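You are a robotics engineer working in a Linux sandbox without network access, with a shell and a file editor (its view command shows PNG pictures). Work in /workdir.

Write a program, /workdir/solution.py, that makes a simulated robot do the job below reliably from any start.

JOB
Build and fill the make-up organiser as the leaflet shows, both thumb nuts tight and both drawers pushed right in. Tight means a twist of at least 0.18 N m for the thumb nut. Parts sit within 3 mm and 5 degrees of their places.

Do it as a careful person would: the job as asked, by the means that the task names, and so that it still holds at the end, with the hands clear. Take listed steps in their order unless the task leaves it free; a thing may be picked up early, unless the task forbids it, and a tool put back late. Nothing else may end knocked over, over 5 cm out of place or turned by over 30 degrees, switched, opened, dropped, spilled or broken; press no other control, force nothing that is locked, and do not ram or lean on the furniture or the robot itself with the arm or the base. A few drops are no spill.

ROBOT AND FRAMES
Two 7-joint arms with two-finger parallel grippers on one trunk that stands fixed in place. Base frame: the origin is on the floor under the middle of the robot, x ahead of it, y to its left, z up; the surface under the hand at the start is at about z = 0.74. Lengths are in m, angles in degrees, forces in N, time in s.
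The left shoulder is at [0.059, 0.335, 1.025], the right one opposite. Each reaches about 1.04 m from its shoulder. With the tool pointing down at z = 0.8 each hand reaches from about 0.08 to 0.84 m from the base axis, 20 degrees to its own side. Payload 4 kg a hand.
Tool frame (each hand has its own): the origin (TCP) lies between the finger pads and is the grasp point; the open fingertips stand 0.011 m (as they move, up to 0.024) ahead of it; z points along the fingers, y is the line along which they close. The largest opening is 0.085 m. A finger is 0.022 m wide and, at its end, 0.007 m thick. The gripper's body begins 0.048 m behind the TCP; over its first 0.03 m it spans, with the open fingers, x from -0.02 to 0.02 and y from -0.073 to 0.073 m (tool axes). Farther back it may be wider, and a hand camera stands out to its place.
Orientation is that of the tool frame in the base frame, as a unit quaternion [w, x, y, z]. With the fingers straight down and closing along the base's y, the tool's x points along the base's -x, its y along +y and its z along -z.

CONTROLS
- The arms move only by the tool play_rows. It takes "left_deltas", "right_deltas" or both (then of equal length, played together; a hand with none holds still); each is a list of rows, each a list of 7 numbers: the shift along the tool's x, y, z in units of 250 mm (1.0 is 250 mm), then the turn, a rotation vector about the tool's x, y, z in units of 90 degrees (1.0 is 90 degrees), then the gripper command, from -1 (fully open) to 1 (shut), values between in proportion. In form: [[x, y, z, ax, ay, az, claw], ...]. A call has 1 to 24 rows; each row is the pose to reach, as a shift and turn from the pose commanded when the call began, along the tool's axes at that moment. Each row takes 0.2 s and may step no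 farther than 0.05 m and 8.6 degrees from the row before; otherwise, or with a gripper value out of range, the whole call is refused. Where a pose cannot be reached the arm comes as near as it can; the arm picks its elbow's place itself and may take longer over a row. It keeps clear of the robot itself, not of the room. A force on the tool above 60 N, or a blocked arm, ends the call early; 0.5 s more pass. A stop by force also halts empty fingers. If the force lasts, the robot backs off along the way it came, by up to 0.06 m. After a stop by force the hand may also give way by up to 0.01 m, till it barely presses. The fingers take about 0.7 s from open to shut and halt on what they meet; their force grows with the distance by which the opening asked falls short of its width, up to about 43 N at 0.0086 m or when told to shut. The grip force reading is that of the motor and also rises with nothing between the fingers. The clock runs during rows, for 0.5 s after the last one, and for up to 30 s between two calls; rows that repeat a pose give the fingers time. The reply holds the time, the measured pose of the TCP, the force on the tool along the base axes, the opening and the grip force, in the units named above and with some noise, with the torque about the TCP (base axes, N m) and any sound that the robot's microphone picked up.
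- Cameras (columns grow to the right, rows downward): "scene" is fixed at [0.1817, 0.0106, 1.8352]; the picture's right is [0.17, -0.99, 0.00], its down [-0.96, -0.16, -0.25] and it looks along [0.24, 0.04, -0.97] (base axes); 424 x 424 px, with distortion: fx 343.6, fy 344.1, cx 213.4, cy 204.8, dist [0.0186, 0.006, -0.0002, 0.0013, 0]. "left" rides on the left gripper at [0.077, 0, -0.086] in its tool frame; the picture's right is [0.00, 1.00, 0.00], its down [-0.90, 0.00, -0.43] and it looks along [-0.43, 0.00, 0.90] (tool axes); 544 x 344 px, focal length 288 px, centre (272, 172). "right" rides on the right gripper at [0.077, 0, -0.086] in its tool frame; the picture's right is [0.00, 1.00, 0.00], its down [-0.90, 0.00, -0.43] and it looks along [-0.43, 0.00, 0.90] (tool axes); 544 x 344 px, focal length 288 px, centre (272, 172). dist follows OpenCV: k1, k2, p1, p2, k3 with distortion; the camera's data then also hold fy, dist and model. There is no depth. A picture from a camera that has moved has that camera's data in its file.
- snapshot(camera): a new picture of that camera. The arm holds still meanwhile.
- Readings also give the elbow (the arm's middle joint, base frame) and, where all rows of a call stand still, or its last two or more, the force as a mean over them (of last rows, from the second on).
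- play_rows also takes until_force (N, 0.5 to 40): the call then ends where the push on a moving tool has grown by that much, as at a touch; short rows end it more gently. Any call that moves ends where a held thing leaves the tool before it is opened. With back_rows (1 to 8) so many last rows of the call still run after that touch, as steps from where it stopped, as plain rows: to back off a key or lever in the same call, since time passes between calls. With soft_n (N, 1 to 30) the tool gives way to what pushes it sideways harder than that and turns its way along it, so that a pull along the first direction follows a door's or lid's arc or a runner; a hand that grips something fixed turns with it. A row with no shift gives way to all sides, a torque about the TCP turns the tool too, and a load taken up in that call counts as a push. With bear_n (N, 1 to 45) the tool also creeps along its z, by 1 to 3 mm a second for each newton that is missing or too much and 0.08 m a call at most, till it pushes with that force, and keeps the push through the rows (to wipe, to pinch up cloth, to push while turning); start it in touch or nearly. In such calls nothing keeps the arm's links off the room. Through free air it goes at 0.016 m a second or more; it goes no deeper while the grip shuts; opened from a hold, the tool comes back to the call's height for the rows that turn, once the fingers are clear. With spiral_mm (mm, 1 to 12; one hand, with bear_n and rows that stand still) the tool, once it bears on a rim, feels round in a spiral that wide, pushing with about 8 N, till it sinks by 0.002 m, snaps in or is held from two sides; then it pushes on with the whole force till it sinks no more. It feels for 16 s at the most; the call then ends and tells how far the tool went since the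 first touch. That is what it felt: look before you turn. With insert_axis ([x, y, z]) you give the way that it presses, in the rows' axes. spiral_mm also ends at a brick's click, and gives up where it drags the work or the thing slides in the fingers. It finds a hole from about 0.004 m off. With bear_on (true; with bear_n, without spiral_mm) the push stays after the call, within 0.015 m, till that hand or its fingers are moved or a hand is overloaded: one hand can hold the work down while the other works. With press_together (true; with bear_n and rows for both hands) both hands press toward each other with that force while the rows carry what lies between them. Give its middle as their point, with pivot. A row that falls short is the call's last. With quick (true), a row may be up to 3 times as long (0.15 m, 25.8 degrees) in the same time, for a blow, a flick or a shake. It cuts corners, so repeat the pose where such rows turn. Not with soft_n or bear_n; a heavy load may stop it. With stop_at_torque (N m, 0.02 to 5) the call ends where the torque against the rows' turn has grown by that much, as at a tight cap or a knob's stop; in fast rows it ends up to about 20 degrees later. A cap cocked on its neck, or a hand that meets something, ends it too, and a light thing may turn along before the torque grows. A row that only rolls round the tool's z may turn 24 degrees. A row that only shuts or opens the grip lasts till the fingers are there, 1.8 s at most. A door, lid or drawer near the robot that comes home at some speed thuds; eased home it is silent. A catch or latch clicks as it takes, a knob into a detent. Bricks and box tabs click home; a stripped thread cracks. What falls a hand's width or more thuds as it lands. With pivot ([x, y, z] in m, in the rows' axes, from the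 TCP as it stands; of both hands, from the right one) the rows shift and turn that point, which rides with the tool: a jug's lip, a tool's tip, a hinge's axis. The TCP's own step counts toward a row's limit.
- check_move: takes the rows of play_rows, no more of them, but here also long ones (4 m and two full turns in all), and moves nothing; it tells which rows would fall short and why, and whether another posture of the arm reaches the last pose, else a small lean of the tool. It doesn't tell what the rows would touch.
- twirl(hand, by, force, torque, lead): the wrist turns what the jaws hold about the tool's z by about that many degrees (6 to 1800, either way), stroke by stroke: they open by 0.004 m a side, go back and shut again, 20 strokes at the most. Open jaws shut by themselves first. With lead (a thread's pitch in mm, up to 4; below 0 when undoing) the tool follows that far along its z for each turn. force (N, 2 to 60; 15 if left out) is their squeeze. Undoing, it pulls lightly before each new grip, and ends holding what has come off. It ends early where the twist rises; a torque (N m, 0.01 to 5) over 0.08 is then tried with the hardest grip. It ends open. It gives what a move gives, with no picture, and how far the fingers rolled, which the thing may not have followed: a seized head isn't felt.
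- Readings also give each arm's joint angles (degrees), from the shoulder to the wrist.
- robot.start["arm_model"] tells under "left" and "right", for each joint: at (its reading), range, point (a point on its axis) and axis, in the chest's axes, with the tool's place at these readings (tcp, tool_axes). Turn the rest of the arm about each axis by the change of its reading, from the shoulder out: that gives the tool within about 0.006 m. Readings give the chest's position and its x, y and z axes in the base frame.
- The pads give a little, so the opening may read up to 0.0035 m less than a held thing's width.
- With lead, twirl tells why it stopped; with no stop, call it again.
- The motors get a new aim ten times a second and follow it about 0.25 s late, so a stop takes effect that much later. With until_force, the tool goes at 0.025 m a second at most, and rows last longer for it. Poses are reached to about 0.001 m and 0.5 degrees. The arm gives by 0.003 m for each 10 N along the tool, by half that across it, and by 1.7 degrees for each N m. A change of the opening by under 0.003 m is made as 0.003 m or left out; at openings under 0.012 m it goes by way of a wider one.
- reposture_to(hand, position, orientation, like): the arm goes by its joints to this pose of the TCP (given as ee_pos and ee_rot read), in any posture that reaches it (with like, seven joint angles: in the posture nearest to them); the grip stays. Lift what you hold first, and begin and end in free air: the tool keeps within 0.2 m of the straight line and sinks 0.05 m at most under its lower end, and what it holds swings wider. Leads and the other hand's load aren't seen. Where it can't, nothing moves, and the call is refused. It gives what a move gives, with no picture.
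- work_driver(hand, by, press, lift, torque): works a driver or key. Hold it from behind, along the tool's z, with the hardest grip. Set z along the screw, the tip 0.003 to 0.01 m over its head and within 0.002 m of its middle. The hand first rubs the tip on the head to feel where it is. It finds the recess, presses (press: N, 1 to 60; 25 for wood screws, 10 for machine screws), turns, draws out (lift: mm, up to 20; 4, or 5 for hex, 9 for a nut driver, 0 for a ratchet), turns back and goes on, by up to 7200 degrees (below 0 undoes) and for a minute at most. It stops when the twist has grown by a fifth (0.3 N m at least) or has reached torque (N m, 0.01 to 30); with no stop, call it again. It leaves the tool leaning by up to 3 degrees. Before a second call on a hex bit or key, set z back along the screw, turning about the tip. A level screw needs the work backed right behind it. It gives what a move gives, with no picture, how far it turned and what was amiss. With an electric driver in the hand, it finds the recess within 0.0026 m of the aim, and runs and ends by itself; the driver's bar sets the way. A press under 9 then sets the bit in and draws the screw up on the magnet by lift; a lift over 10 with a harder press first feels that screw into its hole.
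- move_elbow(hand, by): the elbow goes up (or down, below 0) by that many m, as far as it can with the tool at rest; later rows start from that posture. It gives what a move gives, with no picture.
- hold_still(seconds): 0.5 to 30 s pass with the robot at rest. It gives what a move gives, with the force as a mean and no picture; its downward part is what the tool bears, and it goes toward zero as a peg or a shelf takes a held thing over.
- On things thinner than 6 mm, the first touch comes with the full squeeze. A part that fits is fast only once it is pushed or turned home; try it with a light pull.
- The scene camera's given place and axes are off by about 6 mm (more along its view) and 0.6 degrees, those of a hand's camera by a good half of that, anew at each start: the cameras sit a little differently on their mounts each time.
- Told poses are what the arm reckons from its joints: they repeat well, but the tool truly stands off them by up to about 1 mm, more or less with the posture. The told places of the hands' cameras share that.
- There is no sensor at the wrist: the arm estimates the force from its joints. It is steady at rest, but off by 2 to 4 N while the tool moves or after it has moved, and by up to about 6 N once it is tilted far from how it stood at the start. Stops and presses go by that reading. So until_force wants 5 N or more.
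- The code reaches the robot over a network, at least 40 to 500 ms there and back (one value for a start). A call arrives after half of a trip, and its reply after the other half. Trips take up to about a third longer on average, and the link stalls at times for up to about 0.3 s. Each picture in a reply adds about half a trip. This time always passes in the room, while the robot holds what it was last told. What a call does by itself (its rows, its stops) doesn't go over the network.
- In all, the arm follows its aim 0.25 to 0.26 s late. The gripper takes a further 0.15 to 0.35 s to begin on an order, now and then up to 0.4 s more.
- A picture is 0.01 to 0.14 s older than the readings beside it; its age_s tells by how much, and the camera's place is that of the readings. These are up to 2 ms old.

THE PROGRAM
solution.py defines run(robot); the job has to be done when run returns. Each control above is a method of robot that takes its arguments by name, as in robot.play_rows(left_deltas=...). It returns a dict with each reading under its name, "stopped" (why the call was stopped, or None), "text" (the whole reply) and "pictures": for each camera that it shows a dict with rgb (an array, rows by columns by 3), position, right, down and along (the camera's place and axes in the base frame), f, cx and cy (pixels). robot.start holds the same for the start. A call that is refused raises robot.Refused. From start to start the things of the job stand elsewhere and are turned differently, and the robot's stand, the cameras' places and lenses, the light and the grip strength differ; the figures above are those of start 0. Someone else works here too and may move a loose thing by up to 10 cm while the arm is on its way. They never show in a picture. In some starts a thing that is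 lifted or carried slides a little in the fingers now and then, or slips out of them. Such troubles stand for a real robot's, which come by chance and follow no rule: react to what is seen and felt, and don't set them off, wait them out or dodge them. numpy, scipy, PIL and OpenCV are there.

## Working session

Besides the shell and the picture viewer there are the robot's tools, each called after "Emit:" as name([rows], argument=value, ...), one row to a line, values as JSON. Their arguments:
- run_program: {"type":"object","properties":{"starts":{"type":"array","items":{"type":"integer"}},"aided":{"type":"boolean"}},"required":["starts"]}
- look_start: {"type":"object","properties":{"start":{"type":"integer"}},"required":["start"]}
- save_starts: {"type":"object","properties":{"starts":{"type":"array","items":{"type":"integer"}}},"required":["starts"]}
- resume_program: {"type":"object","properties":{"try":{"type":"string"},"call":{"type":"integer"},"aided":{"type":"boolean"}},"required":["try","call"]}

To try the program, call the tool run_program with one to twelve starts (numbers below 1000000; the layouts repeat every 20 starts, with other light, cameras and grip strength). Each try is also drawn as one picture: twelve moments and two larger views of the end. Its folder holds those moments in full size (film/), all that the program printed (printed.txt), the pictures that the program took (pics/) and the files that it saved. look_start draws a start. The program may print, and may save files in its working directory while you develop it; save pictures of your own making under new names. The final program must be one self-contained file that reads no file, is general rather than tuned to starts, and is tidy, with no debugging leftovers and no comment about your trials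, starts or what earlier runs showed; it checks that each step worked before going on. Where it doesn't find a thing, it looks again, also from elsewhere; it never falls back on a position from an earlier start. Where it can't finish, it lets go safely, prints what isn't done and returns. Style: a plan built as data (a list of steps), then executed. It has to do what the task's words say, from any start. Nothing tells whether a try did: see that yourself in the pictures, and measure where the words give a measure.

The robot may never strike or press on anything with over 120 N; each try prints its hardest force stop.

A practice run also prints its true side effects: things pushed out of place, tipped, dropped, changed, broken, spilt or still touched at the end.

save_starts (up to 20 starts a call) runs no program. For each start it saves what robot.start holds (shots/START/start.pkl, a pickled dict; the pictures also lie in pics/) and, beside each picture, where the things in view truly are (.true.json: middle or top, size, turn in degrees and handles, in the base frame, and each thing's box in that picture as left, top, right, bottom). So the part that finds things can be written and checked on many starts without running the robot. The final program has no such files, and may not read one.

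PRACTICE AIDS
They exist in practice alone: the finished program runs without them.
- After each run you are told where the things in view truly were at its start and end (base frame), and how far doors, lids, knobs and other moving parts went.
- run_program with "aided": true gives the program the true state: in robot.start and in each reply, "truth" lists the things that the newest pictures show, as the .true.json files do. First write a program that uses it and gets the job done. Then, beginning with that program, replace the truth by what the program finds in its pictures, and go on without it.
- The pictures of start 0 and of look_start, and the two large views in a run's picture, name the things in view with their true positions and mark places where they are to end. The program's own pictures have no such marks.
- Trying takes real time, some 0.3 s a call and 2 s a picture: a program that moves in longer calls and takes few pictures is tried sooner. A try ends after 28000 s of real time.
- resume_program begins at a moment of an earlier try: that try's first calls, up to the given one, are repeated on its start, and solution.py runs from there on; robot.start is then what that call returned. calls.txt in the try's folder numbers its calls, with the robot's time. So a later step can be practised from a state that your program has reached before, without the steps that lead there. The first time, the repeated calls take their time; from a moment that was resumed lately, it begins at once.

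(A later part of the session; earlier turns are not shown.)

```bash
cd /workdir && wc -l src/*.py && cat src/a_geom.py src/b_arm.py
```

```text
    94 src/a_geom.py
    62 src/b_arm.py
   299 src/c_shapes.py
   262 src/d_fit.py
   164 src/e_rig.py
   288 src/f_find.py
   147 src/g_grips.py
   321 src/h_plan.py
   445 src/j_job.py
   461 src/k_fitting.py
    41 src/z_main.py
  2584 total
from collections import Counter
from contextlib import suppress
from functools import lru_cache
from itertools import product
from typing import NamedTuple, Sequence

import cv2
import numpy as np
from scipy.spatial.transform import Rotation

MM = 0.001
HANDS = ("left", "right")
TABLE = 0.74
UP = np.array([0.0, 0.0, 1.0])


# ---------------------------------------------------------------- geometry

def rot(axis, degrees):
    return Rotation.from_euler(axis, degrees, degrees=True).as_matrix()


def frame(position=(0, 0, 0), rotation=None):
    pose = np.eye(4)
    pose[:3, 3] = position
    if rotation is not None:
        pose[:3, :3] = rotation
    return pose


def shift(x=0.0, y=0.0, z=0.0):
    return frame((x, y, z))


def at(x, y, z):
    """A shift given in mm."""
    return shift(x * MM, y * MM, z * MM)


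def turn(axis, degrees):
    return frame(rotation=rot(axis, degrees))


def flat(x, y, z, yaw):
    return frame((x, y, z), rot("z", yaw))


def inv(pose):
    return np.linalg.inv(pose)


def apply(pose, points):
    return np.asarray(points) @ pose[:3, :3].T + pose[:3, 3]


def from_vector(vector):
    return frame(vector[:3], cv2.Rodrigues(np.array(vector[3:], float))[0])


def to_vector(pose):
    return np.r_[pose[:3, 3], Rotation.from_matrix(pose[:3, :3]).as_rotvec()]


def yaw_of(pose):
    return np.degrees(np.arctan2(pose[1, 0], pose[0, 0]))


def wrap(degrees, period=360.0):
    return (degrees + period / 2) % period - period / 2


def apart(a, b):
    """Distance (m) and angle (degrees) between two poses."""
    step = to_vector(inv(a) @ b)
    return np.linalg.norm(step[:3]), np.degrees(np.linalg.norm(step[3:]))


def unit(vector):
    return vector / (np.linalg.norm(vector, axis=-1, keepdims=True) + 1e-12)


def moved(poses, vectors):
    """Poses shifted along the base's axes."""
    poses = np.array(poses)
    poses[..., :3, 3] += vectors
    return poses


def between(start, end, pace=0.04):
    """Poses along the straight way to `end`, no farther apart than `pace` m and 7.5 degrees."""
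    distance, angle = apart(start, end)
    count = max(1, int(np.ceil(max(distance / pace, angle / 7.5))))
    step = to_vector(inv(start) @ end)
    return np.array([start @ from_vector(step * row / count) for row in range(1, count + 1)])


# ---------------------------------------------------------------- the arms

CAMERA_MOUNT = frame((0.077, 0.0, -0.086), rot("y", -25.5) @ rot("z", 90))
OPENING = 0.085


def euler(axes, *angles):
    return Rotation.from_euler(axes, np.stack(angles, -1), degrees=True).as_matrix()


class Kinematics:
    """An arm as shoulder, elbow and wrist, with the elbow up: enough to tell what it reaches, and how.

    Its joints are pan, lift, elbow, roll, bend and spin, in degrees. Poses and joints come in stacks.
    """

    LOW = np.array([-110, -40, 9, -110, 12, -163])
    HIGH = np.array([110, 110, 138, 110, 112, 163])

    def __init__(self, start, hand):
        model = start["arm_model"][hand]
        points = np.array(model["point"])
        self.sign = 1 if hand == "left" else -1
        self.shoulder = np.array(start["chest position"]) + [points[0, 0], points[0, 1], points[1, 2]]
        self.upper = np.linalg.norm(points[3] - points[1])
        self.fore = np.linalg.norm(points[5] - points[3])
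        self.hand = np.linalg.norm(np.array(model["tcp"]) - points[5])

    def solve(self, poses):
        x, y, z = (poses[:, :3, 3] - self.hand * poses[:, :3, 2] - self.shoulder).T
        cosine = (x * x + y * y + z * z - self.upper ** 2 - self.fore ** 2) / (2 * self.upper * self.fore)
        elbow = np.arccos(np.clip(cosine, -1, 1))
        lift = np.arctan2(np.hypot(x, y), z) - np.arctan2(np.sin(elbow), self.upper / self.fore + np.cos(elbow))
        pan, lift, elbow = np.degrees([np.arctan2(y, x), lift, elbow])
        wrist = euler("ZY", pan, lift + elbow).transpose(0, 2, 1) @ poses[:, :3, :3] * (-1, -1, 1)
        roll, bend, spin = np.degrees([np.arctan2(wrist[:, 1, 2], wrist[:, 0, 2]), np.arccos(np.clip(wrist[:, 2, 2], -1, 1)),
                                       np.arctan2(wrist[:, 2, 1], -wrist[:, 2, 0])])
        return np.stack([pan, lift, elbow, roll, bend, spin], 1)

    def room(self, joints):
        """How many degrees are left to the nearest joint's stop; those of a stretching elbow count half."""
        return np.minimum((joints - self.LOW) * (1, 1, 0.5, 1, 1, 1), self.HIGH - joints).min(1)

    def bones(self, joints):
        """The places of the elbow and the wrist."""
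        pan, lift, elbow = joints.T[:3]
        middle = self.shoulder + self.upper * euler("ZY", pan, lift)[:, :, 2]
        return middle, middle + self.fore * euler("ZY", pan, lift + elbow)[:, :, 2]

    def forward(self, joints):
        pan, lift, elbow, roll, bend, spin = joints.T
        poses = np.tile(np.eye(4), (len(joints), 1, 1))
        poses[:, :3, :3] = euler("ZY", pan, lift + elbow) @ euler("ZYZ", roll, bend, spin + 180)
        poses[:, :3, 3] = self.bones(joints)[1] + self.hand * poses[:, :3, 2]
        return poses

    def as_read(self, joints):
        """One set of joints as the arm's seven readings."""
        pan, lift, elbow, roll, bend, spin = joints
        return [float(angle) for angle in (-self.sign * pan, lift, 0, elbow, self.sign * roll, bend, self.sign * spin)]
```

```bash
cd /workdir && cat src/c_shapes.py src/e_rig.py
```

```text
# ---------------------------------------------------------------- the parts (sizes in mm)

OUTLINE = 1000


class Shape:
    """A part as boxes that it fills, and as points on the edges that show in pictures.

    A line or ring on a rim also names the way in which the face beside it looks: seen from behind that, it is an
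    outline. Marks are rings on a face, which don't show from behind.
    """

    def __init__(self, boxes, lines=(), rings=(), rods=(), marks=()):
        self.boxes = np.array(boxes, float).reshape(-1, 3, 2) * MM
        self.low, self.high = self.boxes[:, :, 0].min(0), self.boxes[:, :, 1].max(0)
        self.bounds = np.stack([self.low, self.high], 1)[None]
        self.corners = np.array(list(product(*self.bounds[0])))
        self.middle, self.radius = (self.low + self.high) / 2, np.linalg.norm(self.high - self.low) / 2
        self.rods = list(rods)
        self.lines = list(lines)  #dbg
        points, tangents, groups = [np.zeros((0, 3))], [np.zeros((0, 3))], [np.zeros(0, int)]
        self.faces = np.zeros((OUTLINE, 3))
        for start, end, *face in lines:
            self.faces[len(groups)] = face or 0
            start, end = np.array(start, float), np.array(end, float)
            length = np.linalg.norm(end - start)
            count = int(np.clip(length / 2, 2, 12 + length / 8))
            along = np.linspace(1.4, length - 1.4, count) / length
            points.append(start + along[:, None] * (end - start))
            tangents.append(np.tile((end - start) / length, (count, 1)))
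            groups.append(np.full(count, len(groups)))
        self.first_mark = 100 + 8 * (len(groups) + len(rings))
        for centre, axis, radius, *face in [*rings, *marks]:
            first, second = np.eye(3)[(axis + 1) % 3], np.eye(3)[(axis + 2) % 3]
            count = 4 * int(np.clip(radius, 3, 20))
            angle = (np.arange(count)[:, None] + 0.5) * 2 * np.pi / count
            points.append(centre + radius * (np.cos(angle) * first + np.sin(angle) * second))
            tangents.append(np.cos(angle) * second - np.sin(angle) * first)
            groups.append(100 + 8 * len(groups) + np.arange(count) * 4 // count)
            self.faces[groups[-1]] = face or 0
        self.points = np.vstack(points) * MM
        self.tangents = np.vstack(tangents)
        self.groups = np.concatenate(groups)

    def edges(self, eye):
        """Edge points, their directions and the edge that each is on, with the rods' outlines from `eye`.

        A rod that only rounds off a corner names the quarter in which it shows.
        """
        outline = ((eye - self.points) * self.faces[self.groups]).sum(1) < 0
        shown = ~outline | (self.groups < self.first_mark)
        points, tangents, groups = [self.points[shown]], [self.tangents[shown]], [(self.groups + OUTLINE * outline)[shown]]
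        for index, (start, end, radius, *quarter) in enumerate(self.rods):
            start, end = np.array(start) * MM, np.array(end) * MM
            axis = unit(end - start)
            toward = (eye - start) - (eye - start) @ axis * axis
            lean = radius * MM / max(np.linalg.norm(toward), 1e-6)
            if lean > 0.4:
                continue
            spine = start + np.linspace(0.12, 0.88, 8)[:, None] * (end - start)
            for side in (-1, 1):
                out = lean * unit(toward) + side * np.sqrt(1 - lean ** 2) * np.cross(axis, unit(toward))
                if quarter and (out * quarter < 0).any():
                    continue
                points.append(spine + radius * MM * out)
                tangents.append(np.tile(axis, (8, 1)))
                groups.append(np.full(8, 2 * OUTLINE + 4 * index + side))
        return np.vstack(points), np.vstack(tangents), np.concatenate(groups)

    def surface(self, pitch=0.006):
        """Points all over the part's boxes."""
        clouds = []
        for box in self.boxes:
            axes = [np.linspace(low, high, max(2, int(np.ceil((high - low) / pitch)) + 1)) for low, high in box]
            cloud = np.stack(np.meshgrid(*axes), -1).reshape(-1, 3)
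            clouds.append(cloud[((cloud == box[:, 0]) | (cloud == box[:, 1])).any(1)])
        return np.vstack(clouds)


def span(middle, width):
    return middle - width / 2, middle + width / 2


def loop(corners):
    return list(zip(corners, corners[1:] + corners[:1]))


def level_loop(x, y, width, depth, z, inset=0.0):
    """The four sides of a level rectangle, less `inset` at each rounded corner."""
    (x0, x1), (y0, y1) = span(x, width), span(y, depth)
    return ([((x0 + inset, side, z), (x1 - inset, side, z)) for side in (y0, y1)]
            + [((side, y0 + inset, z), (side, y1 - inset, z)) for side in (x0, x1)])


def sheet(outline, axis, thickness):
    """The edges of a sheet that stands across `axis`, cut to an outline of (along, z) corners."""
    def place(corner, across):
        return (across, *corner) if axis == 0 else (corner[0], across, corner[1])
    faces = [[place(corner, side * thickness / 2) for corner in outline] for side in (-1, 1)]
    return loop(faces[0]) + loop(faces[1]) + list(zip(*faces))


def round_boxes(centre, axis, radius, extent, angles=(20, 45, 70)):
    """Boxes that fill most of a cylinder."""
    boxes = []
    for angle in np.radians(angles):
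        box = [extent] * 3
        box[(axis + 1) % 3] = span(centre[(axis + 1) % 3], 2 * radius * np.cos(angle))
        box[(axis + 2) % 3] = span(centre[(axis + 2) % 3], 2 * radius * np.sin(angle))
        boxes.append(box)
    return boxes


SHEET = 5.0
WALL_X = (-129.0, -43.0, 43.0, 129.0)
TAB_Y = (-35.0, 30.0)
TAB_DEPTH = 7.0
DECK_Y = -31.0
DECK_Z = 40.0
DIVIDER_Y, MIRROR_Y = 8.0, 52.0
WALL_TOP = 75.0
STUD_X, STUD_TOP = 152.0, 57.0
WELL_X = (-27.0, 0.0, 27.0)
BASE_TOP = 16.0
SLOT = (5.5, 20.5)
WELL, WELL_DEPTH = 19.4, 8.0
DRAWER = (79.0, 58.0, 38.0)
KNOB_Z, KNOB_LENGTH = 20.0, 15.0
CUP = (78.0, 36.0, 98.0)
CORNER = 5.0
LIPSTICK = (18.0, 18.0, 82.0)
NUT_RADIUS, NUT_HEIGHT = 13.0, 13.0


def base_shape():
    lines = level_loop(0, 0, 340, 140, 0)
    for x in WALL_X:
        for y in TAB_Y:
            lines += level_loop(x, y, *SLOT, 0)
    for x in WELL_X:
        lines += level_loop(x, DECK_Y, WELL, WELL, 0)
    boxes, rods = [[(-170, 170), (-70, 70), (-8, 0)]], []
    for x in (-STUD_X, STUD_X):
        boxes += round_boxes((x, DECK_Y, 0), 2, 8, (0, DECK_Z)) + [[span(x, 4), span(DECK_Y, 4), (DECK_Z, STUD_TOP)]]
        rods += [((x, DECK_Y, 4), (x, DECK_Y, DECK_Z), 7.8), ((x, DECK_Y, 46), (x, DECK_Y, STUD_TOP - 1), 2.9)]
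    return Shape(boxes, lines, rods=rods)


def wall_shape():
    front, step, rear, low, top, notch = -60, -2, 62, DECK_Z, WALL_TOP, WALL_TOP / 2
    outline = [(front, 0)]
    for y in TAB_Y:
        outline += [(y - 10, 0), (y - 10, -TAB_DEPTH), (y + 10, -TAB_DEPTH), (y + 10, 0)]
    outline += [(rear, 0), (rear, top)]
    for y in (MIRROR_Y, DIVIDER_Y):
        outline += [(y + 2.85, top), (y + 2.85, notch), (y - 2.85, notch), (y - 2.85, top)]
    outline += [(step, top), (step, low), (DECK_Y + 10, low), (DECK_Y + 10, low + 4.6),
                (DECK_Y - 10, low + 4.6), (DECK_Y - 10, low), (front, low)]
    pieces = [((front, rear), (0, notch)), ((front, step), (notch, low)), (span(DECK_Y, 20), (low, low + 4.6)),
              ((step, DIVIDER_Y - 3), (notch, top)), ((DIVIDER_Y + 3, MIRROR_Y - 3), (notch, top)),
              ((MIRROR_Y + 3, rear), (notch, top))] + [(span(y, 20), (-TAB_DEPTH, 0)) for y in TAB_Y]
    return Shape([[span(0, SHEET), y, z] for y, z in pieces], sheet(outline, 0, SHEET))


def panel_shape(disc):
    top, notch = WALL_TOP, WALL_TOP / 2
    outline, cuts = [(-142, top), (-142, 0)], [-142]
    for x in WALL_X:
        outline += [(x - 3, 0), (x - 3, notch), (x + 3, notch), (x + 3, 0)]
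        cuts += [x - 3, x + 3]
    outline += [(142, 0), (142, top)]
    cuts += [142]
    across = span(0, SHEET)
    boxes = [[(-142, 142), across, (notch, top)]] + [[x, across, (0, notch)] for x in zip(cuts[::2], cuts[1::2])]
    lines = [(start, end, 0, start[1] + end[1], 0) for start, end in sheet(outline, 1, SHEET)]
    if not disc:
        return Shape(boxes, lines)
    boxes += round_boxes((0, 0, 123), 1, 55, across, range(12, 79, 11))
    rims, glass = [((0, y, 123), 1, 55.0, 0, y, 0) for y in across], ((0, -3.8, 126), 1, 49.85, 0, -1, 0)
    return Shape(boxes, lines, rims, marks=[glass])


def deck_shape():
    lines = level_loop(0, 0, 336, 57, SHEET)
    for x in WALL_X:
        lines += level_loop(x, 0, *SLOT, SHEET)
    for x in WELL_X:
        lines += level_loop(x, 0, WELL, WELL, SHEET)
    for x in (-STUD_X, STUD_X):
        lines += level_loop(x, 0, 6.6, 6.6, SHEET)
    return Shape([[(-168, 168), (-28.5, 28.5), (0, SHEET)]], lines)


def tub_shape(size, side, knob):
    width, depth, height = size
    lines = [(start, end, *sign * unit(np.add(start, end) * (1, 1, 0))) for sign, less, inset in ((1, 0, 4), (-1, 2 * side, 3))
             for start, end in level_loop(0, 0, width - less, depth - less, height - 0.6, inset)]
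    lines += level_loop(0, 0, width, depth, 0.6, 4)
    boxes = [[span(0, width - 3), span(0, depth - 3), (0, side)]]
    for sign in (-1, 1):
        boxes += [[span(sign * (width - side) / 2, side), span(0, depth - 2 * CORNER), (0, height)],
                  [span(0, width - 2 * CORNER), span(sign * (depth - side) / 2, side), (0, height)]]
    rods, rings = [], []
    for x, y in product((-1, 1), (-1, 1)):
        boxes.append([span(x * (width / 2 - 3.6), 4), span(y * (depth / 2 - 3.6), 4), (0, height)])
        axis = (x * (width / 2 - CORNER), y * (depth / 2 - CORNER))
        rods.append(((*axis, 0), (*axis, height), CORNER, (x, y, 0)))
    if knob:
        ends = (-depth / 2 - KNOB_LENGTH, -depth / 2)
        boxes += round_boxes((0, 0, KNOB_Z), 1, 7, ends)
        rods.append(((0, ends[0], KNOB_Z), (0, ends[1], KNOB_Z), 7.3))
        rings.append(((0, ends[0], KNOB_Z), 1, 7.3))
    return Shape(boxes, lines, rings, rods)


def lipstick_shape():
    width, _, height = LIPSTICK
    sides = span(0, width - 0.3)
    lines = [line for z in (height - 0.25, 0.25) for line in level_loop(0, 0, width - 0.5, width - 0.5, z, 1)]
    lines += [((x, y, 0), (x, y, height)) for x, y in product(sides, sides)]
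    return Shape([[span(0, width - 0.6), span(0, width - 0.6), (0, height)]], lines)


def nut_shape():
    """A knurled disc with a collar below it."""
    rings = [((0, 0, z), 2, radius) for z, radius in ((NUT_HEIGHT, NUT_RADIUS), (NUT_HEIGHT, 3.2), (4, NUT_RADIUS), (0, 7), (0, 3.6))]
    return Shape(round_boxes((0, 0, 0), 2, NUT_RADIUS, (4, NUT_HEIGHT)) + round_boxes((0, 0, 0), 2, 7, (0, 4)), rings=rings)


def rack_shape(axis, size, slots):
    """A plate with a pair of rails for each sheet that stands across `axis`."""
    boxes = [[span(0, size[0]), span(0, size[1]), (0, 8)]]
    for place in slots:
        for side in (-1, 1):
            boxes.append([span(0, size[0]), span(0, size[1]), (8, 25)])
            boxes[-1][axis] = span(place + side * 6, 5)
    return Shape(boxes)


def leaflet_shape():
    """The board, with the prop behind it in steps."""
    boxes = [[(-211, 211), (y, y + 43), (0.53 * y, 325 - 1.34 * y)] for y in (0, 43, 86, 129)]
    corners = [(-210, 0, 320), (-210, 0, 0), (210, 0, 0), (210, 0, 320)]
    return Shape(boxes, list(zip(corners, corners[1:])))


def fingertip(gap):
    """How far (m) the fingertips stand ahead of the TCP at this opening."""
    return 0.0243 - 0.05715 + np.sqrt(0.05715 ** 2 - (gap / 2 - 0.0057) ** 2)


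@lru_cache(None)
def gripper_shape(millimetres, camera=True):
    """The hand at this opening; without the camera's housing, as that camera sees it."""
    half, tip = millimetres / 2, fingertip(millimetres * MM) / MM
    boxes = [[(-20, 20), (-40, 40), (-80, -48)], [(-40, 40), (-45, 45), (-310, -78)], [(-57, -30), (-17, 17), (-119, -81)],
             [(30, 84), (-44, 44), (-167, -136)]] + [[(36, 100), (-14, 14), (-126, -81)]] * camera
    for side in (-1, 1):
        for x, y, z in (((-11, 11), (half, half + 7.5), (tip - 38, tip)),
                        ((-8, 8), (half + 7, half + 14), (tip - 38, tip - 7)),
                        ((-14, 14), (half + 1, half + 25), (tip - 60, tip - 37)),
                        ((-20, 20), (max(half - 16, 3), half + 16), (-75, tip - 40)),
                        ((-14, 14), (half + 20, half / 2 + 53), (-80, tip - 47))):
            boxes.append([x, sorted((side * y[0], side * y[1])), z])
    return Shape(boxes)


RACKED_WALLS, RACKED_PANELS = (-63.0, -21.0, 21.0, 63.0), (22.0, -22.0)
SHAPES = {"base": base_shape(), "wall": wall_shape(), "mirror": panel_shape(True), "divider": panel_shape(False),
          "deck": deck_shape(), "nut": nut_shape(), "drawer": tub_shape(DRAWER, 2.5, True),
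          "cup": tub_shape(CUP, 2.5, False), "lipstick": lipstick_shape(), "leaflet": leaflet_shape(),
          "wall rack": rack_shape(0, (168, 112), RACKED_WALLS), "panel rack": rack_shape(1, (202, 82), RACKED_PANELS),
          "deck rest": Shape([[(-120, 120), (-16, 16), (0, 11)]]), "unknown": Shape([[(150, 1100), (-900, 900), (0, 300)]])}
TUBS = {"drawer": DRAWER, "cup": CUP}
FRAME_PARTS = ("wall", "mirror", "divider", "deck")
STANDERS = ("nut", "drawer", "cup", "lipstick")
PARTS = FRAME_PARTS + STANDERS
COLOUR_OF = {"base": "pine", "wall": "white", "mirror": "pink", "divider": "pink", "deck": "cherry", "nut": "gold",
             "drawer": "green", "cup": "purple", "leaflet": "white", "wall rack": "oak", "panel rack": "oak"}


class Thing:
    """A part and its pose: in the robot's base frame, or in the frame of the hand or thing that holds it."""

    def __init__(self, kind, pose, colour=None, holder=None):
        self.kind, self.pose, self.holder = kind, pose, holder
        self.colour = colour or COLOUR_OF.get(kind)
        self.shape = SHAPES[kind]

    def placed(self, tools=None):
        if self.holder is None:
            return self.pose
        return (tools[self.holder] if self.holder in HANDS else self.holder.placed(tools)) @ self.pose

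    def pivot(self):
        """The frame, in the holder's axes, in which the pose may be off: at the TCP, else at the thing."""
        return np.eye(4) if self.holder in HANDS else shift(*self.pose[:3, 3])


# ---------------------------------------------------------------- moving the robot

SHORT = "it fell short"
LANDING = spread(0.35, 0.35, 0.35, 0.2, 0.2, 0.2)
AIM_DRIFT = spread(0.1, 0.1, 0.1, 0.03, 0.03, 0.03)


class Trouble(Exception):
    """A step didn't go as it should."""


class Rig:
    """The robot's newest readings, its arms and the calibration of the hand cameras."""

    def __init__(self, robot):
        self.robot = robot
        self.readings = robot.start
        self.mounts = {hand: CAMERA_MOUNT.copy() for hand in HANDS}
        self.arms = {hand: Arm(self, hand) for hand in HANDS}

    def call(self, control, **arguments):
        try:
            self.readings = getattr(self.robot, control)(**arguments)
        except self.robot.Refused as refusal:
            raise Trouble(f"{control} was refused: {refusal}")
        called(self, control, arguments)  #dbg
        return self.readings

    def tools(self):
        return {hand: arm.pose() for hand, arm in self.arms.items()}

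    def gaps(self):
        return {hand: arm.gap() for hand, arm in self.arms.items()}

    def look(self, *hands):
        """Pictures of these hands' cameras, once the arms are at rest."""
        self.call("hold_still", seconds=0.5)
        pictures = {hand: self.robot.snapshot(camera=hand)["pictures"][hand] for hand in hands}
        tools = self.tools()
        for hand, picture in pictures.items():
            axes = Rotation.from_matrix(np.array([picture["right"], picture["down"], picture["along"]]).T)
            tools[hand] = frame(picture["position"], axes.as_matrix()) @ inv(CAMERA_MOUNT)
            self.arms[hand].note_pictured(tools[hand])
        views = [View(pictures[hand], hand, tools, self.gaps(), self.mounts) for hand in hands]
        pictured(views)  #dbg
        return views


class Arm:
    """One arm. Poses are those of the TCP, in the frame in which its camera's places are told.

    Rows count from the pose last commanded, which the robot doesn't tell. `aim` is an estimate of it,
    and `doubt` its covariance; each landing in free air improves it.
    """

    def __init__(self, rig, hand):
        self.rig, self.hand = rig, hand
        self.offset = np.zeros(3)
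        self.claw = -1.0
        self.aim_anew()

    def reading(self, name):
        return self.rig.readings[f"{self.hand}_{name}"]

    def told(self):
        w, x, y, z = self.reading("ee_rot")
        return frame(self.reading("ee_pos"), Rotation.from_quat([x, y, z, w]).as_matrix())

    def pose(self):
        return shift(*self.offset) @ self.told()

    def aimed(self):
        return shift(*self.offset) @ self.aim

    def gap(self):
        return self.reading("finger_gap")

    def wound_up(self):
        """Whether the upper arm has rolled so far that the shoulder may run into its stop."""
        return abs(self.reading("joint angles")[2]) > 95

    def note_pictured(self, tool):
        self.offset = tool[:3, 3] - self.told()[:3, 3]

    def aim_anew(self):
        self.aim, self.doubt = self.told(), np.diag(spread(2, 2, 2, 0.5, 0.5, 0.5) ** 2)

    def aim_at(self, pose):
        back = inv(pose) @ self.aim
        carry = np.kron(np.eye(2), back[:3, :3])
        carry[:3, 3:] = np.cross(back[:3, 3], back[:3, :3].T).T
        self.aim, self.doubt = pose, carry @ self.doubt @ carry.T + np.diag(AIM_DRIFT ** 2)

    def note_landed(self):
        gain = self.doubt @ inv(self.doubt + np.diag(LANDING ** 2))
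        self.aim = self.aim @ from_vector(gain @ to_vector(inv(self.aim) @ self.told()))
        self.doubt = self.doubt - gain @ self.doubt

    def play(self, poses, free=True, **options):
        """Play poses as rows; `free` says that the last one is in free air. Gives why it was stopped, if it was."""
        while len(poses):
            rows, poses = shift(*-self.offset) @ np.array(poses[:20]), poses[20:]
            steps = [to_vector(inv(self.aim) @ pose) for pose in rows]
            deltas = [[float(value) for value in (*step[:3] / 0.25, *step[3:] / (np.pi / 2), self.claw)] for step in steps]
            stopped = self.rig.call("play_rows", **{self.hand + "_deltas": deltas}, **options)["stopped"]
            self.aim_at(rows[-1])
            distance, angle = apart(self.aim, self.told())
            if stopped or free and (distance > 0.004 or angle > 2):
                if not stopped: log("   short", self.hand, md(inv(self.aim) @ self.told()), self.reading("joint angles"))  #dbg
                self.aim_anew()
                return stopped or SHORT
        if free:
            self.note_landed()
        return None

    def follow(self, poses):
        """Play poses through free air. Tells whether the arm got to the last one."""
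        stopped = self.play(poses)
        if stopped not in (None, SHORT):
            raise Trouble(f"the {self.hand} arm was stopped: {stopped}")
        return stopped is None

    def go(self, target, pace=0.04):
        if not any(self.follow(between(self.aimed(), target, pace)) for _ in range(3)):
            raise Trouble(f"the {self.hand} arm didn't get where it should")

    def feel(self, target, force=5, pace=0.003):
        """Go straight to a pose, or till the push has grown by `force`. Tells whether something was met."""
        return self.play(between(self.aimed(), target, pace), free=False, until_force=force) is not None

    def bear(self, direction, force, **options):
        """Push along a direction (base axes) with this force; the tool stays where that takes it."""
        axis = [float(value) for value in direction @ self.aim[:3, :3]]
        self.play([self.aimed()] * 3, free=False, bear_n=force, insert_axis=axis, **options)
        self.aim_anew()

    def twirl(self, degrees, **options):
        """Turn what the jaws hold, stroke by stroke. Gives why it stopped, if it did."""
        stopped = self.rig.call("twirl", hand=self.hand, by=degrees, **options)["stopped"]
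        self.claw = 1 - 2 * self.gap() / OPENING
        self.aim_anew()
        return stopped

    def raise_elbow(self):
        self.rig.call("move_elbow", hand=self.hand, by=0.3)
        self.aim_anew()

    def swing(self, target, joints):
        """Go to a pose by the joints, ending in the posture nearest to `joints`."""
        told = shift(*-self.offset) @ target
        x, y, z, w = Rotation.from_matrix(told[:3, :3]).as_quat()
        stopped = self.rig.call("reposture_to", hand=self.hand, position=told[:3, 3].tolist(),
                                orientation=[float(w), float(x), float(y), float(z)], like=joints)["stopped"]
        self.aim_anew()
        if stopped:
            raise Trouble(f"the {self.hand} arm didn't get where it should: {stopped}")

    def jaws(self, gap):
        claw = float(np.clip(1 - 2 * gap / OPENING, -1, 1))
        if claw != self.claw:
            self.claw = claw
            self.play([self.aimed()], free=False)
```

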